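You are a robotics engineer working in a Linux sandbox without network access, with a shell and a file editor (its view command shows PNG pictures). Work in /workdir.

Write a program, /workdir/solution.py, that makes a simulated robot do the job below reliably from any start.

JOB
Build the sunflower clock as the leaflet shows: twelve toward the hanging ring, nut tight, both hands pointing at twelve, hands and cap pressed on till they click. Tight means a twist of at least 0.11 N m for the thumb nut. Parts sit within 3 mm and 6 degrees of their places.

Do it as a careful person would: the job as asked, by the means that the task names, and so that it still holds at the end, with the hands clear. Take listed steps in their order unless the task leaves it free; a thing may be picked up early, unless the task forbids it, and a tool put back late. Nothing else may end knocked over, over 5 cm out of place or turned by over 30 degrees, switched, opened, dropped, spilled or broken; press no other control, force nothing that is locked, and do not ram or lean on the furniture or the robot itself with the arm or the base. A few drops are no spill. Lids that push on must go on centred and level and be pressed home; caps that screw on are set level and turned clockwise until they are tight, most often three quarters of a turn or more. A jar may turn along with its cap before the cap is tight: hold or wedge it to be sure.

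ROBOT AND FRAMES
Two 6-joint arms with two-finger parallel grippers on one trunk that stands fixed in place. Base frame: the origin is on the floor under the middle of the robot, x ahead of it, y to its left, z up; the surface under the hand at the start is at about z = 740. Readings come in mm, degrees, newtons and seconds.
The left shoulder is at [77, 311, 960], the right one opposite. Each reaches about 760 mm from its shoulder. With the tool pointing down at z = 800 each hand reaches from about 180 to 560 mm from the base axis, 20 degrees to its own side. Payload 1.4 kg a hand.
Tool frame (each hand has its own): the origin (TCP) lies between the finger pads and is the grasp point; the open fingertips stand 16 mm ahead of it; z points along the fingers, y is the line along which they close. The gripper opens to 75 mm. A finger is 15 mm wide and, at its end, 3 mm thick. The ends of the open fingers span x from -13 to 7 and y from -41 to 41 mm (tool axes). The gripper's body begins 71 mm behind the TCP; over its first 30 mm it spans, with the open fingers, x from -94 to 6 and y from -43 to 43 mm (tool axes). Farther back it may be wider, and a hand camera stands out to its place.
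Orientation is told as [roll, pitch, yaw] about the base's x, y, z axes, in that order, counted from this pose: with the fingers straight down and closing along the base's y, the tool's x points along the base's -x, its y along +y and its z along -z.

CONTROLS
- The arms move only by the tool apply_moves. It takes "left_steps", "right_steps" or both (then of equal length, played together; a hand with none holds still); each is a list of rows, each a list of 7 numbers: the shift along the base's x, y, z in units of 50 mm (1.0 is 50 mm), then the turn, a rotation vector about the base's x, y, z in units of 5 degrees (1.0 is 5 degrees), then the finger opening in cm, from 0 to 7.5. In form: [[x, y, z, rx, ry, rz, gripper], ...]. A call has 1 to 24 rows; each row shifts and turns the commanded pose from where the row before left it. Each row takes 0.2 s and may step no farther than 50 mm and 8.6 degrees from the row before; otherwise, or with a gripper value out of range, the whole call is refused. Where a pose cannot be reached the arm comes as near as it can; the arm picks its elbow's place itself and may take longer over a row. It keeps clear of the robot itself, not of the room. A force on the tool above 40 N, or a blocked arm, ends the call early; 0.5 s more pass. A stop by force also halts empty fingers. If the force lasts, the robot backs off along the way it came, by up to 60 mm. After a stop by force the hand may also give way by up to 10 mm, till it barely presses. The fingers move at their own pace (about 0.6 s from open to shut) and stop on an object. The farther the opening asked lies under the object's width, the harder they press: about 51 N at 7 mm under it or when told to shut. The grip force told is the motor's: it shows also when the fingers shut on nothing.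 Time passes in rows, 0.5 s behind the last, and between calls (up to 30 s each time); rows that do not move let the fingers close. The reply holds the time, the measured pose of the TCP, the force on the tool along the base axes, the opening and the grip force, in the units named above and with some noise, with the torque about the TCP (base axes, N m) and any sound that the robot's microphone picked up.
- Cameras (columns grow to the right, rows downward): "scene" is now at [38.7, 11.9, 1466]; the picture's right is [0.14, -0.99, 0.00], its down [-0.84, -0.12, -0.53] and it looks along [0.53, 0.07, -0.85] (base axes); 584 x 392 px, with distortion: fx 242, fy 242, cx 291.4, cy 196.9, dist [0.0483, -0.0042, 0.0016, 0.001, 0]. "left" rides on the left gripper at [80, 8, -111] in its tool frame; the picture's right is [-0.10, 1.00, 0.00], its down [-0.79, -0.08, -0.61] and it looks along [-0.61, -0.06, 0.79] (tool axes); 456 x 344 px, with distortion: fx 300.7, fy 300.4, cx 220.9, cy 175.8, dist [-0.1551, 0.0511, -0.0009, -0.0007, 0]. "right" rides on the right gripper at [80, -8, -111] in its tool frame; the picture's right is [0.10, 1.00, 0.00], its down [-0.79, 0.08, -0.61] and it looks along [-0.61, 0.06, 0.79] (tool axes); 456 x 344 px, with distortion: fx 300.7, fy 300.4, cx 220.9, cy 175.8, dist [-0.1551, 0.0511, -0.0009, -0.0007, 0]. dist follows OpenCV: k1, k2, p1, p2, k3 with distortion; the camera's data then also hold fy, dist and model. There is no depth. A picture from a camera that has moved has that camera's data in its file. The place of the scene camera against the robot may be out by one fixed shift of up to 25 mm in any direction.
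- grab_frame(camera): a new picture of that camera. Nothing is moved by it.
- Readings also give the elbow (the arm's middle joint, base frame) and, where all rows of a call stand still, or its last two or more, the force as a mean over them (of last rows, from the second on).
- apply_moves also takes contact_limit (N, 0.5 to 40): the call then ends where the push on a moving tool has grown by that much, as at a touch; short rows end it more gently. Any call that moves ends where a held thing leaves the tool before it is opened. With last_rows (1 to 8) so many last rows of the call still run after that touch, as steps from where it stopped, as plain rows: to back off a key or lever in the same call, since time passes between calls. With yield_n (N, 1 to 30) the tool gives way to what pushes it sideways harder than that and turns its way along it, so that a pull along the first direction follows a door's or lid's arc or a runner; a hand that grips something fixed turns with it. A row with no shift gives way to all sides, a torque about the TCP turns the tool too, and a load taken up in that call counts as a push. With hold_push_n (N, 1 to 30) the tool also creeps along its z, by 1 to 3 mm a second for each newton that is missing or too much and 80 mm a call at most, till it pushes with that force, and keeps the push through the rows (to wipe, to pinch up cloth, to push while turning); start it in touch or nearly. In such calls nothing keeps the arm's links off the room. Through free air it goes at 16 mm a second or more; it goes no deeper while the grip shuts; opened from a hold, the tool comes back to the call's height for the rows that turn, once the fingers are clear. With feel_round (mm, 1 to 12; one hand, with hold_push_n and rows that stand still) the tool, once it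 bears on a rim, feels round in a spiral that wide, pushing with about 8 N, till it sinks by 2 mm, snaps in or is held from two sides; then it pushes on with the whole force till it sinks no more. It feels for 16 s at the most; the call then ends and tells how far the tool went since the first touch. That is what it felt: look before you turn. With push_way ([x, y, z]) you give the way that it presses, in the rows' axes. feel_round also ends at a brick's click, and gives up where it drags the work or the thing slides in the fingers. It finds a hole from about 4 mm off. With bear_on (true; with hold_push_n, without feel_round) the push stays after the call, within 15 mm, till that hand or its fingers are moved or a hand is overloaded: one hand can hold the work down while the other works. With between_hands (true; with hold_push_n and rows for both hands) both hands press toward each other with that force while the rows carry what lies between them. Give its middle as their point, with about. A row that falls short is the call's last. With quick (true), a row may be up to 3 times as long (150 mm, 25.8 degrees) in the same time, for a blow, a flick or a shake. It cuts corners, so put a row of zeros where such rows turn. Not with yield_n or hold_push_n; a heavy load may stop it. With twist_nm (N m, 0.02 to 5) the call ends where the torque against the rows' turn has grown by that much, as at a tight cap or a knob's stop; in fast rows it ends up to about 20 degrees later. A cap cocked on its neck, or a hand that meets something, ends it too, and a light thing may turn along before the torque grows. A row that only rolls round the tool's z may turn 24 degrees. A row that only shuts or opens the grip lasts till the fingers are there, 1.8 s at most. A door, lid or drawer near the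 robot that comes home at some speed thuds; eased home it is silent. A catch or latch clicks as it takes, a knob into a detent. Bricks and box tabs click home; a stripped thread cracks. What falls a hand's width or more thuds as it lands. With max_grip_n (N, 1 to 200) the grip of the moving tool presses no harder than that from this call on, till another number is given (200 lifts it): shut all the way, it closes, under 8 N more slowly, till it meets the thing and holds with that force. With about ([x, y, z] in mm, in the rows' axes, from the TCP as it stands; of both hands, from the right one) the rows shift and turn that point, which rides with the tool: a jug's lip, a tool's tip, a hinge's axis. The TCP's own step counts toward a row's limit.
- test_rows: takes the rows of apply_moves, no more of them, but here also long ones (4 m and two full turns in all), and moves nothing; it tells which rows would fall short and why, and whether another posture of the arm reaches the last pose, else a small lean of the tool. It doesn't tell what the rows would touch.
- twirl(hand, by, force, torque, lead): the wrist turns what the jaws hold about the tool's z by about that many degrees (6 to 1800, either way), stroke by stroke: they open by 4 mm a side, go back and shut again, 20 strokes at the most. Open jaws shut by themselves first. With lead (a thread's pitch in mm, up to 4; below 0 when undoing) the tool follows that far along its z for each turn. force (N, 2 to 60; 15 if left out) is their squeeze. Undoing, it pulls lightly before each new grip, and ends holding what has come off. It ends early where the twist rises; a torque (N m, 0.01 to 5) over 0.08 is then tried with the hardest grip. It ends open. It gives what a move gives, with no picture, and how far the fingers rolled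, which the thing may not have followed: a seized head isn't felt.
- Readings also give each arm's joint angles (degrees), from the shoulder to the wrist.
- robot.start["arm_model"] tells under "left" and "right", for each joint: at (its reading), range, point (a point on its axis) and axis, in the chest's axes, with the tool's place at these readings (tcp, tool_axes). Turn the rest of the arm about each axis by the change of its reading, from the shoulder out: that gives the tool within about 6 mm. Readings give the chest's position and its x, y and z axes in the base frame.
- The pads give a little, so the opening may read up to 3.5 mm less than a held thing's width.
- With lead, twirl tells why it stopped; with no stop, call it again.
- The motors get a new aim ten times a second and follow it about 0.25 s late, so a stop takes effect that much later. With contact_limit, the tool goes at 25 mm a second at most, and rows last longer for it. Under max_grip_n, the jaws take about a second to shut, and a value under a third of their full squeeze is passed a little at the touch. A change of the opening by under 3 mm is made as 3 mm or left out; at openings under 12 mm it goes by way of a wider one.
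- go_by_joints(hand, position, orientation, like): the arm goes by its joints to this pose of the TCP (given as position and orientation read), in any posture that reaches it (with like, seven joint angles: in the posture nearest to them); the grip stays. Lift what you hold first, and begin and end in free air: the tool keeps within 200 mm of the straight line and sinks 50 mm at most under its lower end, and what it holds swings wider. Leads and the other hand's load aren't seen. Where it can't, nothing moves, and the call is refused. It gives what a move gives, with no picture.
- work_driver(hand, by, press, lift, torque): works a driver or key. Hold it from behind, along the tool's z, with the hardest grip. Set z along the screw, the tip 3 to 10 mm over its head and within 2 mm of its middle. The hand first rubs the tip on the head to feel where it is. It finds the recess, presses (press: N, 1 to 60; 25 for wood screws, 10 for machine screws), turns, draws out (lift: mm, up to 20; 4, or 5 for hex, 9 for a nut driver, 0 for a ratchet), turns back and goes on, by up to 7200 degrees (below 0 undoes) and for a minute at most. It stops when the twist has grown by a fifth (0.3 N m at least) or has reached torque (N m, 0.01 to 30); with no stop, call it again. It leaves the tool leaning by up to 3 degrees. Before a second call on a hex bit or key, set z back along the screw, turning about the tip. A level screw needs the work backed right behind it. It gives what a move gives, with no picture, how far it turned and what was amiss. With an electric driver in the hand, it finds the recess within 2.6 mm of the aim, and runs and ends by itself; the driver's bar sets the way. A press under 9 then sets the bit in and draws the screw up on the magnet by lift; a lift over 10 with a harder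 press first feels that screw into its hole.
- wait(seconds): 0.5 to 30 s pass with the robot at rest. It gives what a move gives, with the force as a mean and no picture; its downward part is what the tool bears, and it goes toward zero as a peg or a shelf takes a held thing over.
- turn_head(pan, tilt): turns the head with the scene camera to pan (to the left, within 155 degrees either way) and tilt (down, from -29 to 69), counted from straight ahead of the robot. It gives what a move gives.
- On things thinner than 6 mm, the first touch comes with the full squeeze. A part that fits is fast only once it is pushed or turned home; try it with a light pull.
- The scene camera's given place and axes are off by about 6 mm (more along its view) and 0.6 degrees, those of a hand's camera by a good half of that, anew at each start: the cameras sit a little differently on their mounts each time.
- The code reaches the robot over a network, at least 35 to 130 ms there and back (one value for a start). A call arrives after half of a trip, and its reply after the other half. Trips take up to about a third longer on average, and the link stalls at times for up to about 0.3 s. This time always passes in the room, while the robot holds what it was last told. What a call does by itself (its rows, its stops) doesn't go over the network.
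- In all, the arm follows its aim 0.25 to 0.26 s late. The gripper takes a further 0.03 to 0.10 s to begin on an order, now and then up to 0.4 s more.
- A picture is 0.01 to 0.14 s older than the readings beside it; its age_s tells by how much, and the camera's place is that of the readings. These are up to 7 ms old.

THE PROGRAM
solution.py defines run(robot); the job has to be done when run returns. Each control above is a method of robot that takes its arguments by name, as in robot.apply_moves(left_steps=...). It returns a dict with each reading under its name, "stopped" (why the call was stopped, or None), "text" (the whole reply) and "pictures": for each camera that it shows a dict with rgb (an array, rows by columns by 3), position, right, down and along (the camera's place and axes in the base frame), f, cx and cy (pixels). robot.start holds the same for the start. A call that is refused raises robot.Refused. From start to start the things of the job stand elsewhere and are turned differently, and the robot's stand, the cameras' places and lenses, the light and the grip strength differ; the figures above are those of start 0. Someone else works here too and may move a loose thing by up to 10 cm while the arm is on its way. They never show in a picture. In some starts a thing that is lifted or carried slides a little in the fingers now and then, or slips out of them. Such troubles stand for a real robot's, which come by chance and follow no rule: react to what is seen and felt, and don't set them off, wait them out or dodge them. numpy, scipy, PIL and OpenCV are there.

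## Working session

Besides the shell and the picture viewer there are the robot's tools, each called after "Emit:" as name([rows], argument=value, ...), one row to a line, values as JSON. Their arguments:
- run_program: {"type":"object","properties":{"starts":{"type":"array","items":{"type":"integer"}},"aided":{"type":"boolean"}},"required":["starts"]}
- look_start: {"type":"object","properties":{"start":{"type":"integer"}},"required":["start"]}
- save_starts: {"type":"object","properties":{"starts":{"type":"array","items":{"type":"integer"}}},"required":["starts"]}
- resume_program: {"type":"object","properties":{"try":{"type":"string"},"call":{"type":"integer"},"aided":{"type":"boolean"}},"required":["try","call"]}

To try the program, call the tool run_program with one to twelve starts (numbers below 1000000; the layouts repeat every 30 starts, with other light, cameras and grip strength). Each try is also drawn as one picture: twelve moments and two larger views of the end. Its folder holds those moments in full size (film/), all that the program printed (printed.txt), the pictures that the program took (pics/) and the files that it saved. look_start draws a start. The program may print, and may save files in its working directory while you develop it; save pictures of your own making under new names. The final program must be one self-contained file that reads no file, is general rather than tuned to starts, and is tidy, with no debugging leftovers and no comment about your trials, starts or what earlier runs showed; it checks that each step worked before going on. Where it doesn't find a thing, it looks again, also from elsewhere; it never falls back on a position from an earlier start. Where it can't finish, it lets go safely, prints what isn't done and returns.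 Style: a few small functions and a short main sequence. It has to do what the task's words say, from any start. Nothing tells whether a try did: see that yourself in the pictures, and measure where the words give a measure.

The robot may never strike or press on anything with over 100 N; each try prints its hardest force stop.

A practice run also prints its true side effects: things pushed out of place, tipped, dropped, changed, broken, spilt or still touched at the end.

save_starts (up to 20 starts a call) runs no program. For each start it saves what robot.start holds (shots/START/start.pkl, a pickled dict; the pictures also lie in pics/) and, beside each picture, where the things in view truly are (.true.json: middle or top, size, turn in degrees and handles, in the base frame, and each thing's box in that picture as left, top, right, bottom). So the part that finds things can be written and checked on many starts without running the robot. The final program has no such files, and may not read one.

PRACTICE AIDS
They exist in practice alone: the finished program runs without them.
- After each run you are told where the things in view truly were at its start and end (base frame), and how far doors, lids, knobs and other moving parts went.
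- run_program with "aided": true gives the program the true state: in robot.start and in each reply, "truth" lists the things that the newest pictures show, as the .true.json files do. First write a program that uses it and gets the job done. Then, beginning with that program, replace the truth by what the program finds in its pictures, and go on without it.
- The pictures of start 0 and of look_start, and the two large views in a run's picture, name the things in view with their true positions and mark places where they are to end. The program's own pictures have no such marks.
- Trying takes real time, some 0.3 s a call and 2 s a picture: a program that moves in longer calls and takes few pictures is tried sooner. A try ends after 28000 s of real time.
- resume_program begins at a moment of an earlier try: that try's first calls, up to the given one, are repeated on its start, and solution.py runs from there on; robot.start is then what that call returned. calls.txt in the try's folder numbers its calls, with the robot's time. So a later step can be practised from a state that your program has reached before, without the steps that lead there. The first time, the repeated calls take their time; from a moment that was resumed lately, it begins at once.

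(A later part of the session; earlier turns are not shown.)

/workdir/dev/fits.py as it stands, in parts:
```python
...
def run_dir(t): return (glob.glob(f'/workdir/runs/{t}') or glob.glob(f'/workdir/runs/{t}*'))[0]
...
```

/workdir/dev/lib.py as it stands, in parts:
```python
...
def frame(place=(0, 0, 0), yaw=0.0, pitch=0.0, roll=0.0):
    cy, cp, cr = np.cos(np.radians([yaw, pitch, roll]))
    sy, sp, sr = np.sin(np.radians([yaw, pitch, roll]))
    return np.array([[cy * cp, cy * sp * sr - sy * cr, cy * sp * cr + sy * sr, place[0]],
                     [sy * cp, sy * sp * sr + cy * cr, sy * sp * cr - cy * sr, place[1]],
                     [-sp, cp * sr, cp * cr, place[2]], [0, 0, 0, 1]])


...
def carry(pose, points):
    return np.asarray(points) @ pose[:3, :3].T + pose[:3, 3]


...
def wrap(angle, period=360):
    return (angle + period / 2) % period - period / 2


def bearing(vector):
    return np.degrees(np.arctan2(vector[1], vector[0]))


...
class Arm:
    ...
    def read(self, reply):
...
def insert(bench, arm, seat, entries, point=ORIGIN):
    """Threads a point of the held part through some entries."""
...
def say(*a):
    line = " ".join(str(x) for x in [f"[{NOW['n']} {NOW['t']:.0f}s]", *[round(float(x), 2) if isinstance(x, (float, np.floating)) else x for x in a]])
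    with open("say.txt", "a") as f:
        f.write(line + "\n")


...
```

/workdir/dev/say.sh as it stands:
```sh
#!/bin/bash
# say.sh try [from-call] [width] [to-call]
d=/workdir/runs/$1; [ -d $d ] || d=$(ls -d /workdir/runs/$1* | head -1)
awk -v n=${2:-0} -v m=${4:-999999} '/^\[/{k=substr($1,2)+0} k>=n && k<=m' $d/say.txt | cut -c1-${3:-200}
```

Emit:
run_program(starts=[1,3,4,6,12,14,17,19,20,21,23,29], aided=true)

```text
start 1: the program ran to its end; ended at 1261 s after 1076 calls; force stops 0; side effects: none; picture: runs/035_start1/film.png
truly, at the start (base frame, mm): clock back middle [567.0, 105.0, 794.0], turned -90.0 degrees; wooden petal middle [346.0, 299.0, 750.0], turned -13.0 degrees; wooden petal middle [477.0, 394.0, 754.0], turned 88.0 degrees; wooden petal middle [585.0, 329.0, 754.0], turned 90.0 degrees; wooden petal middle [660.0, 329.0, 754.0], turned 90.0 degrees; wooden petal middle [285.0, 14.0, 745.0], turned 73.0 degrees; wooden petal middle [510.0, -119.0, 754.0], turned -90.0 degrees; wooden petal middle [585.0, 454.0, 754.0], turned 90.0 degrees; wooden petal middle [679.0, 492.0, 754.0], turned 7.0 degrees; seed face middle [630.0, -135.0, 758.0], turned -90.0 degrees; thumb nut middle [512.0, 515.0, 753.0], turned 32.0 degrees; hour hand middle [461.0, -230.0, 753.0], turned -90.0 degrees; minute hand middle [581.0, -255.0, 753.0], turned -90.0 degrees; end cap middle [370.0, 435.0, 747.0], turned -92.0 degrees; coffee bean beaker middle [340.0, -650.0, 920.0], turned 90.0 degrees; sponge middle [485.0, -555.0, 896.0]
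truly, at the end (base frame, mm): clock back middle [451.0, 26.0, 794.0], turned 22.0 degrees; wooden petal middle [371.0, 17.0, 778.0], turned 178.0 degrees; wooden petal middle [394.0, -44.0, 778.0], turned -137.0 degrees; wooden petal middle [454.0, -69.0, 778.0], turned -91.0 degrees; wooden petal middle [458.0, 99.0, 778.0], turned 87.0 degrees; wooden petal middle [540.0, 15.0, 778.0], turned 1.0 degrees; wooden petal middle [516.0, 74.0, 778.0], turned 44.0 degrees; wooden petal middle [515.0, -44.0, 778.0], turned -45.0 degrees; wooden petal middle [396.0, 77.0, 778.0], turned 133.0 degrees; seed face middle [455.0, 15.0, 792.0], turned 21.0 degrees; thumb nut middle [456.0, 15.0, 805.0], turned -75.0 degrees; hour hand middle [450.0, 29.0, 817.0], turned 22.0 degrees; minute hand middle [446.0, 39.0, 828.0], turned 22.0 degrees; end cap middle [456.0, 15.0, 839.0], turned 159.0 degrees; coffee bean beaker middle [340.0, -650.0, 920.0], turned 90.0 degrees; sponge middle [485.0, -555.0, 896.0]
calls 1076 sim 1261.3 real 2183 cpu 58

start 3: the program ran to its end; ended at 1420 s after 1151 calls; force stops 1, the hardest at 40 N; side effects: none; picture: runs/035_start3/film.png
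truly, at the start (base frame, mm): clock back middle [567.0, 105.0, 794.0], turned -90.0 degrees; wooden petal middle [293.0, 266.0, 745.0], turned -101.0 degrees; wooden petal middle [446.0, 322.0, 754.0], turned 146.0 degrees; wooden petal middle [585.0, 329.0, 754.0], turned 90.0 degrees; wooden petal middle [687.0, 330.0, 754.0], turned 99.0 degrees; wooden petal middle [232.0, -40.0, 745.0], turned 49.0 degrees; wooden petal middle [510.0, -119.0, 754.0], turned -90.0 degrees; wooden petal middle [531.0, 465.0, 754.0], turned 91.0 degrees; wooden petal middle [678.0, 507.0, 754.0], turned 39.0 degrees; seed face middle [627.0, -144.0, 758.0], turned -2.0 degrees; thumb nut middle [477.0, 511.0, 753.0], turned 90.0 degrees; hour hand middle [461.0, -230.0, 753.0], turned -90.0 degrees; minute hand middle [581.0, -255.0, 753.0], turned -90.0 degrees; end cap middle [349.0, 417.0, 746.0], turned 106.0 degrees
truly, at the end (base frame, mm): clock back middle [440.0, 17.0, 794.0], turned 77.0 degrees; wooden petal middle [403.0, -55.0, 778.0], turned -124.0 degrees; wooden petal middle [520.0, -34.0, 778.0], turned -34.0 degrees; wooden petal middle [501.0, 82.0, 778.0], turned 53.0 degrees; wooden petal middle [384.0, 63.0, 778.0], turned 144.0 degrees; wooden petal middle [466.0, -72.0, 778.0], turned -81.0 degrees; wooden petal middle [439.0, 97.0, 778.0], turned 99.0 degrees; wooden petal middle [536.0, 27.0, 778.0], turned 9.0 degrees; wooden petal middle [370.0, 0.0, 778.0], turned -169.0 degrees; seed face middle [452.0, 15.0, 792.0], turned 77.0 degrees; thumb nut middle [452.0, 14.0, 805.0], turned 14.0 degrees; hour hand middle [437.0, 17.0, 817.0], turned 78.0 degrees; minute hand middle [427.0, 20.0, 828.0], turned 78.0 degrees; end cap middle [452.0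, 14.0, 839.0], turned 28.0 degrees; coffee bean beaker middle [340.0, -650.0, 920.0], turned 90.0 degrees; sponge middle [485.0, -555.0, 896.0]
Missed: the right arm was stopped: stopped in row 2 (right hand): the force on the tool passed its limit at 40 N (the readings are from after the stop); the commanded pose is now the measured one.
Missed: no grip on the minute hand was found.
calls 1151 sim 1420.4 real 2455 cpu 63

start 4: the program ran to its end; ended at 1382 s after 862 calls; force stops 1, the hardest at 41 N; side effects: none; picture: runs/035_start4/film.png
truly, at the start (base frame, mm): clock back middle [567.0, 105.0, 794.0], turned -90.0 degrees; wooden petal middle [453.0, 361.0, 754.0], turned -146.0 degrees; wooden petal middle [239.0, 183.0, 745.0], turned -136.0 degrees; wooden petal middle [585.0, 329.0, 754.0], turned 90.0 degrees; wooden petal middle [660.0, 329.0, 754.0], turned 90.0 degrees; wooden petal middle [360.0, -45.0, 751.0], turned -160.0 degrees; wooden petal middle [442.0, -127.0, 754.0], turned 174.0 degrees; wooden petal middle [728.0, 454.0, 753.0], turned 95.0 degrees; wooden petal middle [601.0, 463.0, 754.0], turned 56.0 degrees; seed face middle [615.0, -130.0, 758.0], turned 42.0 degrees; thumb nut middle [494.0, 469.0, 753.0], turned 114.0 degrees; hour hand middle [461.0, -230.0, 753.0], turned -90.0 degrees; end cap middle [441.0, 559.0, 747.0], turned 167.0 degrees; sunflower clock parts board middle [555.0, 105.0, 744.0], turned -90.0 degrees
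truly, at the end (base frame, mm): clock back middle [435.0, 14.0, 794.0], turned 77.0 degrees; wooden petal middle [517.0, -38.0, 778.0], turned -35.0 degrees; wooden petal middle [397.0, -58.0, 778.0], turned -126.0 degrees; wooden petal middle [533.0, 26.0, 778.0], turned 11.0 degrees; wooden petal middle [380.0, 61.0, 778.0], turned 144.0 degrees; wooden petal middle [434.0, 96.0, 778.0], turned 99.0 degrees; wooden petal middle [461.0, -72.0, 778.0], turned -81.0 degrees; wooden petal middle [742.0, 395.0, 745.0], turned 80.0 degrees; wooden petal middle [499.0, 83.0, 778.0], turned 54.0 degrees; seed face middle [284.0, -129.0, 749.0], turned 119.0 degrees; thumb nut middle [490.0, 469.0, 753.0], turned 114.0 degrees; hour hand middle [460.0, -231.0, 753.0], turned -90.0 degrees; minute hand middle [580.0, -255.0, 753.0], turned -90.0 degrees; end cap middle [441.0, 559.0, 747.0], turned 167.0 degrees; coffee bean beaker middle [340.0, -650.0, 920.0], turned 90.0 degrees; sponge middle [485.0, -555.0, 896.0]
Missed: the left arm was stopped: stopped in row 2 (left hand): the force on the tool passed its limit at 41 N (the readings are from after the stop); the commanded pose is now the measured one.
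Missed: the petal can't be brought to its place.
Missed: the petal can't be brought to its place.
Missed: the petal is not where it was.
Missed: the petal was not found.
Missed: the petal was not found.
Not done: gave up after 5 tries.
calls 862 sim 1382.0 real 1696 cpu 89

start 6: the program ran to its end; ended at 1233 s after 927 calls; force stops 1, the hardest at 40 N; side effects: none; picture: runs/035_start6/film.png
truly, at the start (base frame, mm): clock back middle [567.0, 5.0, 794.0], turned -90.0 degrees; wooden petal middle [365.0, 227.0, 750.0], turned -102.0 degrees; wooden petal middle [429.0, 394.0, 754.0], turned -179.0 degrees; wooden petal middle [585.0, 229.0, 754.0], turned 90.0 degrees; wooden petal middle [712.0, 305.0, 754.0], turned -162.0 degrees; wooden petal middle [354.0, -154.0, 750.0], turned -34.0 degrees; wooden petal middle [510.0, -219.0, 754.0], turned -90.0 degrees; wooden petal middle [589.0, 330.0, 754.0], turned -171.0 degrees; wooden petal middle [674.0, 436.0, 752.0], turned -61.0 degrees; seed face middle [630.0, -235.0, 758.0], turned -90.0 degrees; thumb nut middle [505.0, 335.0, 753.0], turned -90.0 degrees; hour hand middle [461.0, -330.0, 753.0], turned -90.0 degrees; minute hand middle [581.0, -355.0, 753.0], turned -90.0 degrees; end cap middle [269.0, 184.0, 746.0], turned 35.0 degrees; coffee bean beaker middle [340.0, -750.0, 920.0], turned 90.0 degrees; sponge middle [485.0, -655.0, 896.0]
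truly, at the end (base frame, mm): clock back middle [449.0, 29.0, 794.0], turned 19.0 degrees; wooden petal middle [368.0, 23.0, 778.0], turned 176.0 degrees; wooden petal middle [388.0, -39.0, 778.0], turned -140.0 degrees; wooden petal middle [509.0, -45.0, 778.0], turned -47.0 degrees; wooden petal middle [398.0, 82.0, 778.0], turned 130.0 degrees; wooden petal middle [517.0, 74.0, 778.0], turned 41.0 degrees; wooden petal middle [537.0, 13.0, 778.0], turned -2.0 degrees; wooden petal middle [448.0, -66.0, 778.0], turned -93.0 degrees; wooden petal middle [459.0, 104.0, 778.0], turned 86.0 degrees; seed face middle [453.0, 18.0, 792.0], turned 19.0 degrees; thumb nut middle [453.0, 18.0, 805.0], turned -166.0 degrees; hour hand middle [448.0, 32.0, 817.0], turned 20.0 degrees; minute hand middle [445.0, 42.0, 828.0], turned 19.0 degrees; end cap middle [453.0, 18.0, 839.0], turned 62.0 degrees; sponge middle [485.0, -655.0, 896.0]
Missed: the left arm was stopped: stopped in row 2 (left hand): the force on the tool passed its limit at 40 N (the readings are from after the stop); the commanded pose is now the measured one.
Missed: the fingers did not get down beside the petal.
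calls 927 sim 1232.5 real 2075 cpu 51

start 12: the program ran to its end; ended at 773 s after 538 calls; force stops 0; side effects: none; picture: runs/035_start12/film.png
truly, at the start (base frame, mm): clock back middle [567.0, 105.0, 794.0], turned -90.0 degrees; wooden petal middle [471.0, 313.0, 754.0], turned 15.0 degrees; wooden petal middle [448.0, 514.0, 754.0], turned 127.0 degrees; wooden petal middle [585.0, 329.0, 754.0], turned 90.0 degrees; wooden petal middle [680.0, 368.0, 754.0], turned -3.0 degrees; wooden petal middle [287.0, -9.0, 745.0], turned -6.0 degrees; wooden petal middle [347.0, -145.0, 745.0], turned 111.0 degrees; wooden petal middle [622.0, 514.0, 754.0], turned -26.0 degrees; wooden petal middle [728.0, 507.0, 753.0], turned 103.0 degrees; seed face middle [630.0, -135.0, 758.0], turned -90.0 degrees; thumb nut middle [505.0, 435.0, 753.0], turned -90.0 degrees; hour hand middle [461.0, -230.0, 753.0], turned -90.0 degrees; end cap middle [322.0, 356.0, 746.0], turned 71.0 degrees; sunflower clock parts board middle [555.0, 105.0, 744.0], turned -90.0 degrees
truly, at the end (base frame, mm): clock back middle [446.0, 29.0, 794.0], turned 20.0 degrees; wooden petal middle [365.0, 22.0, 778.0], turned 176.0 degrees; wooden petal middle [386.0, -40.0, 778.0], turned -138.0 degrees; wooden petal middle [445.0, -67.0, 778.0], turned -93.0 degrees; wooden petal middle [454.0, 102.0, 778.0], turned 87.0 degrees; wooden petal middle [535.0, 14.0, 778.0], turned -3.0 degrees; wooden petal middle [513.0, 75.0, 778.0], turned 42.0 degrees; wooden petal middle [506.0, -45.0, 778.0], turned -47.0 degrees; wooden petal middle [744.0, 574.0, 745.0], turned 95.0 degrees; seed face middle [630.0, -135.0, 758.0], turned -90.0 degrees; thumb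 nut middle [505.0, 435.0, 753.0], turned -90.0 degrees; hour hand middle [461.0, -230.0, 753.0], turned -90.0 degrees; minute hand middle [581.0, -255.0, 753.0], turned -90.0 degrees; end cap middle [322.0, 356.0, 746.0], turned 71.0 degrees; coffee bean beaker middle [340.0, -650.0, 920.0], turned 90.0 degrees; sponge middle [485.0, -555.0, 896.0]
Missed: the petal does not sit right.
Missed: the petal is out of reach.
Missed: the petal is out of reach.
Missed: the petal is out of reach.
Missed: the petal is out of reach.
Missed: the petal is out of reach.
Not done: gave up after 5 tries.
calls 538 sim 772.8 real 984 cpu 48

start 14: the program ran to its end; ended at 1231 s after 751 calls; force stops 0; side effects: none; picture: runs/035_start14/film.png
truly, at the start (base frame, mm): clock back middle [558.0, 167.0, 794.0], turned -90.0 degrees; wooden petal middle [482.0, 413.0, 754.0], turned 80.0 degrees; wooden petal middle [304.0, 455.0, 745.0], turned -73.0 degrees; wooden petal middle [575.0, 391.0, 754.0], turned 90.0 degrees; wooden petal middle [711.0, 429.0, 754.0], turned 0.0 degrees; wooden petal middle [350.0, 30.0, 751.0], turned 144.0 degrees; wooden petal middle [501.0, -57.0, 754.0], turned -90.0 degrees; wooden petal middle [624.0, 568.0, 754.0], turned 87.0 degrees; wooden petal middle [715.0, 545.0, 754.0], turned 141.0 degrees; seed face middle [621.0, -73.0, 758.0], turned -90.0 degrees; thumb nut middle [488.0, 581.0, 753.0], turned 149.0 degrees; hour hand middle [451.0, -168.0, 753.0], turned -90.0 degrees; minute hand middle [571.0, -193.0, 753.0], turned -90.0 degrees; end cap middle [416.0, 547.0, 755.0], turned 160.0 degrees; coffee bean beaker middle [340.0, -600.0, 920.0], turned 90.0 degrees; sponge middle [485.0, -505.0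, 896.0]
truly, at the end (base frame, mm): clock back middle [438.0, 27.0, 794.0], turned 19.0 degrees; wooden petal middle [377.0, -41.0, 778.0], turned -140.0 degrees; wooden petal middle [358.0, 22.0, 778.0], turned 175.0 degrees; wooden petal middle [436.0, -69.0, 778.0], turned -94.0 degrees; wooden petal middle [449.0, 101.0, 778.0], turned 86.0 degrees; wooden petal middle [527.0, 9.0, 778.0], turned -4.0 degrees; wooden petal middle [506.0, 71.0, 778.0], turned 41.0 degrees; wooden petal middle [498.0, -48.0, 778.0], turned -49.0 degrees; wooden petal middle [783.0, 499.0, 745.0], turned -147.0 degrees; seed face middle [247.0, 118.0, 749.0], turned -60.0 degrees; thumb nut middle [487.0, 581.0, 753.0], turned 149.0 degrees; hour hand middle [451.0, -169.0, 753.0], turned -90.0 degrees; minute hand middle [571.0, -193.0, 753.0], turned -90.0 degrees; end cap middle [415.0, 546.0, 755.0], turned 160.0 degrees; coffee bean beaker middle [340.0, -600.0, 920.0], turned 90.0 degrees; sponge middle [485.0, -505.0, 896.0]
Missed: the petal is not where it was.
Missed: the petal is not where it was.
Missed: the petal can't be brought to its place.
Missed: the petal is not where it was.
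Missed: the petal is out of reach.
Missed: the petal is out of reach.
Missed: the petal is out of reach.
Not done: gave up after 5 tries.
calls 751 sim 1230.6 real 1649 cpu 73

start 17: the program ran to its end; ended at 2155 s after 2379 calls; force stops 0; side effects: none; picture: runs/035_start17/film.png
truly, at the start (base frame, mm): clock back middle [567.0, 105.0, 794.0], turned -90.0 degrees; wooden petal middle [405.0, 499.0, 754.0], turned -148.0 degrees; wooden petal middle [311.0, 318.0, 745.0], turned 33.0 degrees; wooden petal middle [585.0, 329.0, 754.0], turned 90.0 degrees; wooden petal middle [660.0, 329.0, 754.0], turned 90.0 degrees; wooden petal middle [418.0, -144.0, 754.0], turned 83.0 degrees; wooden petal middle [510.0, -119.0, 754.0], turned -90.0 degrees; wooden petal middle [558.0, 524.0, 754.0], turned 11.0 degrees; wooden petal middle [707.0, 488.0, 754.0], turned -57.0 degrees; seed face middle [625.0, -166.0, 758.0], turned 91.0 degrees; thumb nut middle [482.0, 370.0, 753.0], turned 143.0 degrees; hour hand middle [461.0, -230.0, 753.0], turned -90.0 degrees; end cap middle [223.0, 348.0, 746.0], turned -71.0 degrees; sunflower clock parts board middle [555.0, 105.0, 744.0], turned -90.0 degrees
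truly, at the end (base frame, mm): clock back middle [436.0, 16.0, 794.0], turned 19.0 degrees; wooden petal middle [374.0, -54.0, 778.0], turned -138.0 degrees; wooden petal middle [352.0, 9.0, 778.0], turned 177.0 degrees; wooden petal middle [435.0, -83.0, 778.0], turned -93.0 degrees; wooden petal middle [445.0, 89.0, 778.0], turned 86.0 degrees; wooden petal middle [506.0, 64.0, 778.0], turned 42.0 degrees; wooden petal middle [527.0, 0.0, 778.0], turned -3.0 degrees; wooden petal middle [498.0, -60.0, 778.0], turned -49.0 degrees; wooden petal middle [384.0, 67.0, 778.0], turned 132.0 degrees; seed face middle [440.0, 5.0, 792.0], turned 20.0 degrees; thumb nut middle [440.0, 5.0, 805.0], turned 45.0 degrees; hour hand middle [434.0, 19.0, 817.0], turned 20.0 degrees; minute hand middle [431.0, 29.0, 828.0], turned 19.0 degrees; end cap middle [221.0, 346.0, 746.0], turned -67.0 degrees; coffee bean beaker middle [340.0, -650.0, 920.0], turned 90.0 degrees; sponge middle [485.0, -555.0, 896.0]
Missed: the petal is not where it was.
Missed: the cap did not go in.
Missed: the cap did not go in.
Missed: the cap did not go in.
Missed: the cap did not go in.
Missed: the cap did not go in.
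Not done: gave up after 5 tries.
calls 2379 sim 2155.3 real 4734 cpu 149

start 19: the program ran to its end; ended at 637 s after 476 calls; force stops 0; side effects: none; picture: runs/035_start19/film.png
truly, at the start (base frame, mm): clock back middle [555.0, 57.0, 794.0], turned -91.0 degrees; wooden petal middle [467.0, 292.0, 754.0], turned 142.0 degrees; wooden petal middle [336.0, 262.0, 750.0], turned -154.0 degrees; wooden petal middle [577.0, 280.0, 754.0], turned 89.0 degrees; wooden petal middle [727.0, 468.0, 752.0], turned -75.0 degrees; wooden petal middle [348.0, -171.0, 750.0], turned 74.0 degrees; wooden petal middle [493.0, -166.0, 754.0], turned -91.0 degrees; wooden petal middle [639.0, 475.0, 754.0], turned -93.0 degrees; wooden petal middle [669.0, 331.0, 754.0], turned 133.0 degrees; seed face middle [613.0, -184.0, 758.0], turned -91.0 degrees; thumb nut middle [505.0, 445.0, 753.0], turned -16.0 degrees; hour hand middle [441.0, -276.0, 753.0], turned -91.0 degrees; end cap middle [399.0, 428.0, 755.0], turned -29.0 degrees; sunflower clock parts board middle [542.0, 57.0, 744.0], turned -91.0 degrees
truly, at the end (base frame, mm): clock back middle [435.0, 28.0, 794.0], turned 21.0 degrees; wooden petal middle [374.0, -44.0, 778.0], turned -137.0 degrees; wooden petal middle [350.0, 20.0, 778.0], turned 178.0 degrees; wooden petal middle [436.0, -73.0, 778.0], turned -92.0 degrees; wooden petal middle [761.0, 556.0, 745.0], turned -115.0 degrees; wooden petal middle [503.0, 77.0, 778.0], turned 43.0 degrees; wooden petal middle [529.0, 14.0, 778.0], turned -2.0 degrees; wooden petal middle [500.0, -49.0, 778.0], turned -47.0 degrees; wooden petal middle [443.0, 101.0, 778.0], turned 88.0 degrees; seed face middle [613.0, -185.0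, 758.0], turned -91.0 degrees; thumb nut middle [504.0, 445.0, 753.0], turned -16.0 degrees; hour hand middle [441.0, -276.0, 753.0], turned -91.0 degrees; minute hand middle [561.0, -304.0, 753.0], turned -91.0 degrees; end cap middle [398.0, 428.0, 755.0], turned -29.0 degrees; coffee bean beaker middle [340.0, -700.0, 920.0], turned 90.0 degrees; sponge middle [485.0, -605.0, 896.0]
Missed: the petal is not where it was.
Missed: the petal is out of reach.
Missed: the petal is out of reach.
Missed: the petal is out of reach.
Missed: the petal is out of reach.
Not done: gave up after 5 tries.
calls 476 sim 636.5 real 904 cpu 48

start 20: the program ran to its end; ended at 1368 s after 1093 calls; force stops 0; side effects: none; picture: runs/035_start20/film.png
truly, at the start (base frame, mm): clock back middle [567.0, 105.0, 794.0], turned -90.0 degrees; wooden petal middle [258.0, 327.0, 745.0], turned 115.0 degrees; wooden petal middle [510.0, 329.0, 754.0], turned 90.0 degrees; wooden petal middle [585.0, 329.0, 754.0], turned 90.0 degrees; wooden petal middle [735.0, 467.0, 751.0], turned 97.0 degrees; wooden petal middle [277.0, -75.0, 745.0], turned 80.0 degrees; wooden petal middle [494.0, -98.0, 754.0], turned 29.0 degrees; wooden petal middle [576.0, 526.0, 754.0], turned 119.0 degrees; wooden petal middle [660.0, 454.0, 754.0], turned 90.0 degrees; seed face middle [630.0, -135.0, 758.0], turned -90.0 degrees; thumb nut middle [480.0, 468.0, 753.0], turned 68.0 degrees; hour hand middle [461.0, -230.0, 753.0], turned -90.0 degrees; minute hand middle [581.0, -255.0, 753.0], turned -90.0 degrees; end cap middle [439.0, 344.0, 755.0], turned 119.0 degrees; sunflower clock parts board middle [555.0, 105.0, 744.0], turned -90.0 degrees
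truly, at the end (base frame, mm): clock back middle [435.0, 18.0, 794.0], turned 77.0 degrees; wooden petal middle [396.0, -58.0, 778.0], turned -125.0 degrees; wooden petal middle [520.0, -36.0, 778.0], turned -35.0 degrees; wooden petal middle [535.0, 31.0, 778.0], turned 10.0 degrees; wooden petal middle [365.0, 0.0, 778.0], turned -169.0 degrees; wooden petal middle [462.0, -73.0, 778.0], turned -80.0 degrees; wooden petal middle [432.0, 103.0, 778.0], turned 100.0 degrees; wooden petal middle [499.0, 88.0, 778.0], turned 55.0 degrees; wooden petal middle [379.0, 64.0, 778.0], turned 145.0 degrees; seed face middle [447.0, 15.0, 792.0], turned 78.0 degrees; thumb nut middle [447.0, 15.0, 805.0], turned -44.0 degrees; hour hand middle [432.0, 19.0, 817.0], turned 77.0 degrees; minute hand middle [422.0, 21.0, 828.0], turned 77.0 degrees; end cap middle [447.0, 15.0, 839.0], turned 73.0 degrees; coffee bean beaker middle [340.0, -650.0, 920.0], turned 90.0 degrees; sponge middle [485.0, -555.0, 896.0]
Missed: the petal is not where it was.
calls 1093 sim 1368.4 real 2281 cpu 63

start 21: the program ran to its end; ended at 2223 s after 2452 calls; force stops 0; side effects: none; picture: runs/035_start21/film.png
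truly, at the start (base frame, mm): clock back middle [567.0, 105.0, 794.0], turned -90.0 degrees; wooden petal middle [290.0, 309.0, 745.0], turned -19.0 degrees; wooden petal middle [495.0, 304.0, 754.0], turned -147.0 degrees; wooden petal middle [585.0, 329.0, 754.0], turned 90.0 degrees; wooden petal middle [660.0, 329.0, 754.0], turned 90.0 degrees; wooden petal middle [360.0, -86.0, 751.0], turned -142.0 degrees; wooden petal middle [474.0, -310.0, 754.0], turned 1.0 degrees; wooden petal middle [560.0, 501.0, 754.0], turned 1.0 degrees; wooden petal middle [674.0, 521.0, 754.0], turned 114.0 degrees; seed face middle [630.0, -116.0, 758.0], turned 0.0 degrees; thumb nut middle [517.0, 435.0, 753.0], turned 106.0 degrees; hour hand middle [461.0, -230.0, 753.0], turned -90.0 degrees; minute hand middle [581.0, -255.0, 753.0], turned -90.0 degrees; end cap middle [444.0, 550.0, 746.0], turned -27.0 degrees; sponge middle [485.0, -555.0, 896.0]; sunflower clock parts board middle [555.0, 105.0, 744.0], turned -90.0 degrees
truly, at the end (base frame, mm): clock back middle [452.0, 32.0, 794.0], turned 16.0 degrees; wooden petal middle [368.0, 29.0, 778.0], turned 174.0 degrees; wooden petal middle [387.0, -36.0, 778.0], turned -141.0 degrees; wooden petal middle [446.0, -68.0, 778.0], turned -96.0 degrees; wooden petal middle [466.0, 104.0, 778.0], turned 83.0 degrees; wooden petal middle [524.0, 75.0, 778.0], turned 39.0 degrees; wooden petal middle [544.0, 10.0, 778.0], turned -6.0 degrees; wooden petal middle [511.0, -49.0, 778.0], turned -52.0 degrees; wooden petal middle [404.0, 85.0, 778.0], turned 129.0 degrees; seed face middle [455.0, 20.0, 792.0], turned 16.0 degrees; thumb nut middle [456.0, 20.0, 805.0], turned -12.0 degrees; hour hand middle [451.0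, 35.0, 817.0], turned 17.0 degrees; minute hand middle [448.0, 44.0, 828.0], turned 17.0 degrees; end cap middle [351.0, 557.0, 746.0], turned 119.0 degrees; coffee bean beaker middle [340.0, -650.0, 920.0], turned 90.0 degrees; sponge middle [485.0, -555.0, 896.0]
Missed: the petal is not where it was.
Missed: the minute hand did not go in.
Missed: the cap did not go in.
Missed: the cap did not click.
Missed: the cap did not go in.
Missed: the cap did not go in.
Missed: the cap did not click.
Not done: gave up after 5 tries.
calls 2452 sim 2223.2 real 4379 cpu 139

start 23: the program ran to its end; ended at 954 s after 637 calls; force stops 0; side effects: none; picture: runs/035_start23/film.png
truly, at the start (base frame, mm): clock back middle [533.0, 101.0, 794.0], turned -179.0 degrees; wooden petal middle [418.0, 407.0, 754.0], turned 22.0 degrees; wooden petal middle [299.0, 296.0, 745.0], turned -63.0 degrees; wooden petal middle [585.0, 329.0, 754.0], turned 90.0 degrees; wooden petal middle [698.0, 374.0, 754.0], turned -10.0 degrees; wooden petal middle [423.0, -85.0, 754.0], turned -1.0 degrees; wooden petal middle [510.0, -119.0, 754.0], turned -90.0 degrees; wooden petal middle [585.0, 454.0, 754.0], turned 90.0 degrees; wooden petal middle [710.0, 516.0, 754.0], turned 89.0 degrees; seed face middle [630.0, -135.0, 758.0], turned -90.0 degrees; thumb nut middle [487.0, 520.0, 753.0], turned 148.0 degrees; hour hand middle [461.0, -230.0, 753.0], turned -90.0 degrees; minute hand middle [581.0, -255.0, 753.0], turned -90.0 degrees; end cap middle [446.0, 467.0, 755.0], turned -78.0 degrees; sunflower clock parts board middle [555.0, 105.0, 744.0], turned -90.0 degrees; sponge middle [485.0, -555.0, 896.0]
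truly, at the end (base frame, mm): clock back middle [454.0, 26.0, 794.0], turned -13.0 degrees; wooden petal middle [520.0, -34.0, 778.0], turned -35.0 degrees; wooden petal middle [401.0, -54.0, 778.0], turned -126.0 degrees; wooden petal middle [535.0, 29.0, 778.0], turned 11.0 degrees; wooden petal middle [383.0, 64.0, 778.0], turned 144.0 degrees; wooden petal middle [436.0, 98.0, 778.0], turned 101.0 degrees; wooden petal middle [465.0, -70.0, 778.0], turned -81.0 degrees; wooden petal middle [501.0, 84.0, 778.0], turned 55.0 degrees; wooden petal middle [754.0, 563.0, 745.0], turned 86.0 degrees; seed face middle [630.0, -135.0, 758.0], turned -90.0 degrees; thumb nut middle [487.0, 520.0, 753.0], turned 148.0 degrees; hour hand middle [460.0, -230.0, 753.0], turned -90.0 degrees; minute hand middle [581.0, -255.0, 753.0], turned -90.0 degrees; end cap middle [446.0, 467.0, 755.0], turned -78.0 degrees; coffee bean beaker middle [340.0, -650.0, 920.0], turned 90.0 degrees; sponge middle [485.0, -555.0, 896.0]
Missed: the petal is not where it was.
Missed: the petal is not where it was.
Missed: the petal is out of reach.
Missed: the petal is out of reach.
Missed: the petal is out of reach.
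Not done: gave up after 5 tries.
calls 637 sim 953.9 real 1287 cpu 61

start 29: the program ran to its end; ended at 1567 s after 875 calls; force stops 1, the hardest at 40 N; side effects: none; picture: runs/035_start29/film.png
truly, at the start (base frame, mm): clock back middle [538.0, 82.0, 794.0], turned 1.0 degrees; wooden petal middle [236.0, 319.0, 745.0], turned 27.0 degrees; wooden petal middle [457.0, 519.0, 754.0], turned -47.0 degrees; wooden petal middle [560.0, 333.0, 754.0], turned -26.0 degrees; wooden petal middle [660.0, 329.0, 754.0], turned 90.0 degrees; wooden petal middle [278.0, -7.0, 745.0], turned -67.0 degrees; wooden petal middle [451.0, -118.0, 754.0], turned 164.0 degrees; wooden petal middle [616.0, 487.0, 754.0], turned -78.0 degrees; wooden petal middle [728.0, 498.0, 754.0], turned 158.0 degrees; seed face middle [603.0, -140.0, 758.0], turned 89.0 degrees; thumb nut middle [477.0, 410.0, 753.0], turned -11.0 degrees; hour hand middle [461.0, -230.0, 753.0], turned -90.0 degrees; minute hand middle [581.0, -255.0, 753.0], turned -90.0 degrees; end cap middle [420.0, 419.0, 755.0], turned -15.0 degrees; sunflower clock parts board middle [555.0, 105.0, 744.0], turned -90.0 degrees; sponge middle [485.0, -555.0, 896.0]
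truly, at the end (base frame, mm): clock back middle [438.0, 4.0, 794.0], turned 110.0 degrees; wooden petal middle [363.0, 11.0, 778.0], turned 178.0 degrees; wooden petal middle [384.0, -53.0, 778.0], turned -137.0 degrees; wooden petal middle [446.0, -78.0, 778.0], turned -92.0 degrees; wooden petal middle [453.0, 93.0, 778.0], turned 88.0 degrees; wooden petal middle [512.0, 66.0, 778.0], turned 43.0 degrees; wooden petal middle [533.0, 5.0, 778.0], turned -2.0 degrees; wooden petal middle [508.0, -55.0, 778.0], turned -47.0 degrees; wooden petal middle [758.0, 445.0, 750.0], turned -150.0 degrees; seed face middle [256.0, 135.0, 749.0], turned 149.0 degrees; thumb nut middle [475.0, 410.0, 753.0], turned -11.0 degrees; hour hand middle [460.0, -231.0, 753.0], turned -90.0 degrees; minute hand middle [580.0, -255.0, 753.0], turned -90.0 degrees; end cap middle [417.0, 418.0, 755.0], turned -14.0 degrees; coffee bean beaker middle [340.0, -650.0, 920.0], turned 90.0 degrees; sponge middle [485.0, -555.0, 896.0]
Missed: the left arm was stopped: stopped in row 2 (left hand): the force on the tool passed its limit at 40 N (the readings are from after the stop); the commanded pose is now the measured one.
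Missed: the petal can't be brought to its place.
Missed: the petal can't be brought to its place.
Missed: the petal can't be brought to its place.
Missed: the petal can't be brought to its place.
Missed: the petal can't be brought to its place.
Not done: gave up after 5 tries.
calls 875 sim 1567.1 real 2049 cpu 85
```

```bash
cd /workdir/dev; for s in 23 19; do echo == $s; ./say.sh 035_start$s 0 175 | grep "located petal.\s*[67]\|poke\|> drag\|MISSED" | awk '{print}' | tail -n 32; done
```

```text
== 23
[577 816s]    poke tip [695.2 399.1 776.4] aimed [695.1 409.3 782. ] F [-0.5 -0.2 -3. ]
[580 822s]   located petal[728.3 493.2 746.8 101.5] tilt 24.26 true [728.0, 487.0, 753.0] 99.0 tilt 25
[583 826s]   located petal[726.  492.3 749.3 101.4] tilt 24.94 true [728.0, 487.0, 753.0] 99.0 tilt 25
[583 826s]   -> drag L tool[707.5 550.2 758.2 111. ] lean 55 to[680.1 384.2 761.3 -82.4]
[584 831s]    poke tip [723.5 549.7 778.9] aimed [720.4 553.  774. ] F [-11.8  -6.    3. ]
[585 834s]    poke tip [723.8 551.8 748.1] aimed [720.4 553.  743. ] F [-10.8  -4.8   4.1]
[587 840s]    poke tip [700.  402.7 752.3] aimed [690.5 383.6 737. ] F [ 8.5  3.3 -1.7]
[588 842s]    poke tip [700.8 392.1 781.8] aimed [700.  402.7 782.3] F [ 8.7  2.  -3.7]
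[591 846s]   located petal[738.8 482.6 745.4 103.6] tilt 15.13 true [740.0, 479.0, 750.0] 102.0 tilt 15
[595 856s]   located petal[737.7 483.2 747.6 102.8] tilt 15.28 true [740.0, 479.0, 750.0] 102.0 tilt 15
[599 867s]   located petal[736.8 485.2 747.5 103.2] tilt 15.65 true [740.0, 479.0, 750.0] 102.0 tilt 15
[599 867s]   -> drag L tool[735.9 415.1 758.2  99.5] lean 55 to[725.5 473.1 758.2 -75.6]
[600 870s]    poke tip [748.4 418.2 776.4] aimed [749.1 415.3 774. ] F [-12.   -2.5   3. ]
[601 873s]    poke tip [751.8 418.  748. ] aimed [749.1 415.3 743. ] F [-10.4  -1.8   5.3]
[602 876s]    poke tip [743.8 468.6 745.8] aimed [738.7 474.4 737. ] F [-8.  -4.4  4.4]
[603 877s]    poke tip [743.9 475.4 774.2] aimed [743.8 468.6 775.8] F [10.   2.7 -3.8]
[607 888s]   located petal[749.1 528.6 742.4  89.9] tilt 1.07 true [750.0, 524.0, 745.0] 89.0 tilt 0
[607 888s]   -> drag L tool[733.  453.5 758.2 -77. ] lean 55 to[723.  511.5 758.2 107.9]
[608 892s]    poke tip [746.4 458.5 775.8] aimed [745.3 458.4 774. ] F [-12.2  -1.5   2.7]
[609 894s]    poke tip [748.7 457.7 748.2] aimed [745.3 458.4 743. ] F [-11.2  -1.3   4.3]
[610 897s]    poke tip [741.1 509.9 744.9] aimed [734.9 517.5 737. ] F [-12.1  -3.8   5.3]
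[611 899s]    poke tip [737.8 520.  774.6] aimed [741.1 509.9 774.9] F [10.5  3.2 -3.5]
[615 909s]   located petal[749.3 571.2 743.7  83.6] tilt 0.66 true [752.0, 564.0, 745.0] 83.0 tilt 0
[619 919s]   located petal[750.5 568.7 743.5  83.1] tilt 0.83 true [752.0, 564.0, 745.0] 83.0 tilt 0
[619 919s]   -> drag L tool[718.5 528.3 758.2 -70.7] lean 55 to[737.1 419.9 758.2 100.2]
[620 922s]    poke tip [731.8 535.1 778.2] aimed [730.2 534.5 774. ] F [-12.9  -2.4   4.2]
[621 925s]    poke tip [733.5 535.6 749.6] aimed [730.2 534.5 743. ] F [-12.1  -2.5   4.3]
[622 929s]    poke tip [752.1 429.4 745.5] aimed [749.6 424.2 737. ] F [ 9.8  0.5 -3.7]
[623 931s]    poke tip [752.3 429.  776.9] aimed [752.1 429.4 775.5] F [ 9.8  1.4 -5.5]
[623 931s]   MISSED in close_in the petal is out of reach
[627 937s]   MISSED in close_in the petal is out of reach
[631 943s]   MISSED in close_in the petal is out of reach
== 19
[413 506s]   located petal[730.  472.5 746.7 -76.3] tilt 16.83 true [728.0, 469.0, 752.0] -76.0 tilt 17
[413 506s]   -> drag L tool[749.2 413.2 758.2 -80.5] lean 55 to[662.1 566.7 760.1 114.1]
[414 511s]    poke tip [761.8 420.8 777.9] aimed [761.8 417.4 774. ] F [-13.6  -0.9   3.1]
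[415 514s]    poke tip [763.9 418.5 747.2] aimed [761.8 417.4 743. ] F [-11.8  -1.5   4.3]
[417 521s]    poke tip [682.  565.5 744.5] aimed [671.8 573.2 737. ] F [ 0.2 -1.4 -2.3]
[418 522s]    poke tip [680.7 569.7 773.4] aimed [682.  565.5 774.5] F [ 8.8  3.1 -3.3]
[421 528s]   located petal[ 730.9  585.6  739.5 -152.6] tilt 0.67 true [730.0, 579.0, 745.0] -154.0 tilt 0
[425 539s]   located petal[ 731.1  585.5  741.9 -152.7] tilt 0.44 true [730.0, 579.0, 745.0] -154.0 tilt 0
[425 539s]   -> drag L tool[676.1 603.  749.2 116. ] lean 55 to[705.8 552.2 749.2 -68.8]
[426 542s]    poke tip [689.2 606.6 767.2] aimed [688.7 607.  765. ] F [-10.2  -7.2   3.2]
[427 545s]    poke tip [693.2 608.6 742.7] aimed [688.7 607.  734. ] F [-9.4 -5.4  4.2]
[428 548s]    poke tip [720.5 571.2 741.8] aimed [718.7 555.  728. ] F [-12.9  -3.4   5.7]
[429 549s]    poke tip [725.5 562.2 772.9] aimed [720.5 571.2 771.8] F [ 9.8  4.8 -3.4]
[432 554s]   located petal[ 754.   561.   741.5 -128.4] tilt 0.54 true [751.0, 560.0, 745.0] -129.0 tilt 0
[435 560s]   located petal[ 754.6  562.5  741.4 -128. ] tilt 0.79 true [751.0, 560.0, 745.0] -129.0 tilt 0
[435 560s]   -> drag L tool[703.9 566.7 749.2 112.3] lean 55 to[725.1 450.9 750.1 -77.4]
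[436 563s]    poke tip [718.2 569.9 769.8] aimed [716.8 569.8 765. ] F [-11.6  -6.6   3.9]
[437 566s]    poke tip [720.6 571.4 742.6] aimed [716.8 569.8 734. ] F [-10.9  -6.3   5.1]
[438 570s]    poke tip [743.8 462.2 743.5] aimed [737.6 451.6 728. ] F [-3.4  0.4 -1.8]
[439 572s]    poke tip [742.6 458.4 772.3] aimed [743.8 462.2 773.5] F [ 8.4  3.2 -3.8]
[442 577s]   located petal[ 759.4  562.9  741.6 -119.1] tilt 0.59 true [758.0, 557.0, 745.0] -120.0 tilt 0
[445 582s]   located petal[ 760.9  560.1  741.5 -119.6] tilt 0.9 true [758.0, 557.0, 745.0] -120.0 tilt 0
[445 582s]   -> drag L tool[712.9 548.8 749.2 110.7] lean 55 to[734.1 433.  750.1 -79. ]
[446 585s]    poke tip [728.2 553.2 769.9] aimed [725.9 551.6 765. ] F [-10.7  -5.9   3.7]
[447 587s]    poke tip [729.7 553.5 742.7] aimed [725.9 551.6 734. ] F [-13.2  -4.8   4.9]
[448 592s]    poke tip [751.9 453.9 743.3] aimed [746.7 433.4 728. ] F [-3.8  1.2 -2. ]
[449 594s]    poke tip [755.  438.9 771.7] aimed [751.9 453.9 773.3] F [10.8  3.4 -4.5]
[453 604s]   MISSED in locate the petal is not where it was
[460 614s]   MISSED in close_in the petal is out of reach
[464 621s]   MISSED in close_in the petal is out of reach
[468 626s]   MISSED in close_in the petal is out of reach
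[472 631s]   MISSED in close_in the petal is out of reach
```

```bash
cd /workdir/dev; cat > drags.py <<'E'
import sys,re;sys.path.insert(0,'/workdir/dev')
from fits import *
for t in sys.argv[2:]:
    L=open(run_dir(t)+'/say.txt').read().split('\n');print('==',t);k=0
    for i,l in enumerate(L):
        if '] drag ' not in l: continue
        nums=lambda s:np.array(list(map(float,re.findall(r'-?\d+\.?\d*',s))))
        pre=[x for x in L[:i] if 'located' in x][-1];post=([x for x in L[i:] if 'located' in x or 'MISSED' in x]+[''])[0]
        pk=[nums(x.split('poke tip')[1]) for x in L[i:i+6] if 'poke tip' in x]
        if len(pk)<3 or 'true' not in pre: continue
        a=nums(pre.split('true')[1]);D=lambda p:norm(p[:2]-(60,300*np.sign(p[1])))
        if D(a)<float(sys.argv[1]): continue
        k+=1
        if k>5: break
        B=bearing(a[:2]-(60,300));P=frame((*a[:2],0),a[3])
        s=f"{l.split()[0]} {a[[0,1,3,4]]} D{D(a):.0f}/{wrap(a[3]-B):.0f} tip(local) {carry(inv(P),pk[1][:3])} D{D(pk[1]):.0f} way {wrap(bearing(pk[2]-pk[1])-B-180):.0f} len {norm((pk[2]-pk[1])[:2]):.0f} z {pk[2][2]:.0f} {L[i-1].split('lean')[1].split()[0]}"
        if 'true' in post: c=nums(post.split('true')[1]);s+=f" => {c[[0,1,3,4]]} D{D(c):.0f}"
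        else: s+=' => '+post[-30:]
        print(s)
E
python3 drags.py 640 035_start{1,3,4,6,12,14,17,19,20,21,23,29}
```

```text
== 035_start1
[473 [679. 492.   7.   0.] D648/-10 tip(local) [ 51.9  33.6 751. ] D706 way 21 len 164 z 749 51 => [667. 452.  24.   0.] D626
== 035_start3
[429 [678. 507.  39.   0.] D652/20 tip(local) [ 60.1  23.  746.9] D701 way 41 len 156 z 749 51 => [683. 470.  50.   0.] D646
[441 [683. 470.  50.   0.] D646/35 tip(local) [ 52.3 -25.2 750.5] D703 way 5 len 168 z 751 51 => [547. 444.  53.   0.] D508
== 035_start4
[500 [729. 454.  95.  22.] D686/82 tip(local) [ 61.  -21.6 748. ] D719 way 68 len 158 z 751 55 => [751. 400.  88.   0.] D698
[511 [751. 400.  88.   0.] D698/80 tip(local) [-10.9 -27.2 749.8] D723 way -28 len 154 z 750 55 => [746. 400.  85.   0.] D693
[524 [746. 400.  85.   0.] D693/77 tip(local) [  1.  -31.9 748.9] D725 way -8 len 156 z 749 55 => [745. 398.  80.   0.] D692
[537 [745. 398.  80.   0.] D692/72 tip(local) [  1.4 -31.5 749.5] D722 way -9 len 156 z 749 55 => [745. 398.  80.   0.] D692
[550 [745. 398.  80.   0.] D692/72 tip(local) [  4.5 -31.3 749. ] D723 way -7 len 155 z 749 55 => [745. 398.  80.   0.] D692
== 035_start6
[455 [ 712.  305. -162.    0.] D652/-162 tip(local) [-51.1 -21.9 747.3] D695 way 40 len 159 z 748 51 => [ 702.  259. -146.    0.] D643
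[467 [ 702.  259. -146.    0.] D643/-142 tip(local) [-43.2  26.1 746.7] D693 way 3 len 169 z 750 46 => [ 555.  273. -149.    0.] D496
== 035_start12
[463 [729. 508. 102.  23.] D701/85 tip(local) [ 74.4 -10.8 747.5] D722 way 63 len 159 z 752 55 => [729. 507. 102.  22.] D700
[474 [729. 507. 102.  22.] D700/85 tip(local) [ 73.7 -10.7 747.4] D721 way 64 len 162 z 752 55 => [731. 505. 102.  20.] D702
[485 [731. 505. 102.  20.] D702/85 tip(local) [ 70.8 -12.4 747.4] D723 way 63 len 167 z 752 55 => [741. 494. 104.  15.] D708
[493 [741. 494. 104.  15.] D708/88 tip(local) [-67.8   3.4 746.2] D706 way -97 len 56 z 744 55 => [746. 539.  97.   0.] D726
[501 [746. 539.  97.   0.] D726/78 tip(local) [-67.6   2.6 747. ] D713 way -101 len 54 z 744 55 => [741. 575.  96.   0.] D734
== 035_start14
[466 [711. 429.   0.   0.] D664/-11 tip(local) [ 33.3  38.4 745.8] D704 way 28 len 162 z 750 51 => [707. 405.  25.   0.] D655
[477 [707. 405.  25.   0.] D655/16 tip(local) [ 65.2  18.7 747.4] D714 way 31 len 166 z 750 55 => [701. 370.  27.   0.] D645
[488 [701. 370.  27.   0.] D645/21 tip(local) [ 66.6  16.4 746.8] D702 way 34 len 164 z 750 51 => [686. 327.  34.   0.] D627
[577 [714. 545. 141.   0.] D698/120 tip(local) [ 32.2 -44.5 748.5] D722 way 59 len 119 z 751 55 => [ 746.  502. -165.    6.] D715
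[587 [ 746.  502. -165.    6.] D715/179 tip(local) [ -6.5 -34.5 748.8] D723 way 22 len 159 z 750 55 => [ 745.  502. -165.    6.] D714
== 035_start17
[469 [707. 488. -57.   0.] D674/-73 tip(local) [  8.1  47.8 750.7] D722 way 3 len 169 z 748 55 => [564. 438. -56.   0.] D523
== 035_start19
[413 [728. 469. -76.  17.] D689/-90 tip(local) [ 57.7  22.6 747.2] D714 way -75 len 168 z 744 55 => [ 730.  579. -154.    0.] D726
[425 [ 730.  579. -154.    0.] D726/-177 tip(local) [ 20.1 -42.7 742.7] D704 way 104 len 46 z 742 55 => [ 751.  560. -129.    0.] D738
[435 [ 751.  560. -129.    0.] D738/-150 tip(local) [ 10.3 -30.8 742.6] D714 way 81 len 112 z 744 55 => [ 758.  557. -120.    0.] D744
[445 [ 758.  557. -120.    0.] D744/-140 tip(local) [ 17.2 -22.8 742.7] D716 way 82 len 102 z 743 55 =>  the petal is not where it was
== 035_start20
[478 [736. 467.  98.  17.] D696/84 tip(local) [-26.5 -25.  747.7] D719 way -32 len 96 z 751 55 => [729. 470.  97.  22.] D690
[492 [729. 470.  97.  22.] D690/83 tip(local) [ 71.  -13.7 746.8] D716 way 67 len 165 z 751 55 => [744. 450.  88.  13.] D700
[503 [744. 450.  88.  13.] D700/76 tip(local) [-31.3 -31.7 749. ] D724 way -56 len 86 z 760 55 => [724. 461.  97.   0.] D683
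[514 [724. 461.  97.   0.] D683/83 tip(local) [-13.1 -44.2 749.9] D726 way -13 len 168 z 750 55 => [604. 480.  52.   0.] D573
== 035_start21
[510 [674. 521. 114.   0.] D653/94 tip(local) [ -4.1 -43.8 747.5] D697 way 0 len 145 z 751 51 => [554. 471. 124.   0.] D523
== 035_start23
[435 [698. 374. -10.   0.] D642/-17 tip(local) [ 55.  -13.4 745.7] D692 way -26 len 160 z 751 55 => [690. 393. -13.   0.] D637
[526 [710. 516.  89.   0.] D685/71 tip(local) [ 73.    5.1 749.4] D708 way 63 len 160 z 752 55 =>  the petal is not where it was
[549 [715. 506.  95.   0.] D687/78 tip(local) [ 78.6  -2.4 748.1] D710 way 64 len 159 z 752 55 =>  the petal is not where it was
[572 [723. 492. 101.   0.] D690/85 tip(local) [ 75.1 -10.3 746.6] D711 way 65 len 160 z 752 55 => [728. 487.  99.  25.] D694
[583 [728. 487.  99.  25.] D694/83 tip(local) [ 64.7  -6.  748.1] D710 way 65 len 151 z 752 55 => [740. 479. 102.  15.] D703
== 035_start29
[464 [728. 498. 158.  10.] D697/141 tip(local) [ 12.7 -46.9 744.8] D717 way 43 len 156 z 750 55 => [ 743.  484. -170.    8.] D707
[485 [ 743.  484. -170.    8.] D707/175 tip(local) [ -8.1 -38.5 748.4] D720 way 45 len 155 z 750 55 => [ 753.  462. -161.    7.] D712
[496 [ 753.  462. -161.    7.] D712/-174 tip(local) [-13.  -37.  747.9] D722 way 27 len 166 z 749 55 => [ 753.  460. -160.    7.] D711
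[507 [ 753.  460. -160.    7.] D711/-173 tip(local) [ -8.9 -35.7 747.6] D717 way 27 len 162 z 749 55 => [ 754.  459. -159.    7.] D712
[518 [ 754.  459. -159.    7.] D712/-172 tip(local) [ -8.6 -34.5 749.1] D717 way 27 len 162 z 749 55 => [ 754.  459. -159.    7.] D712
```

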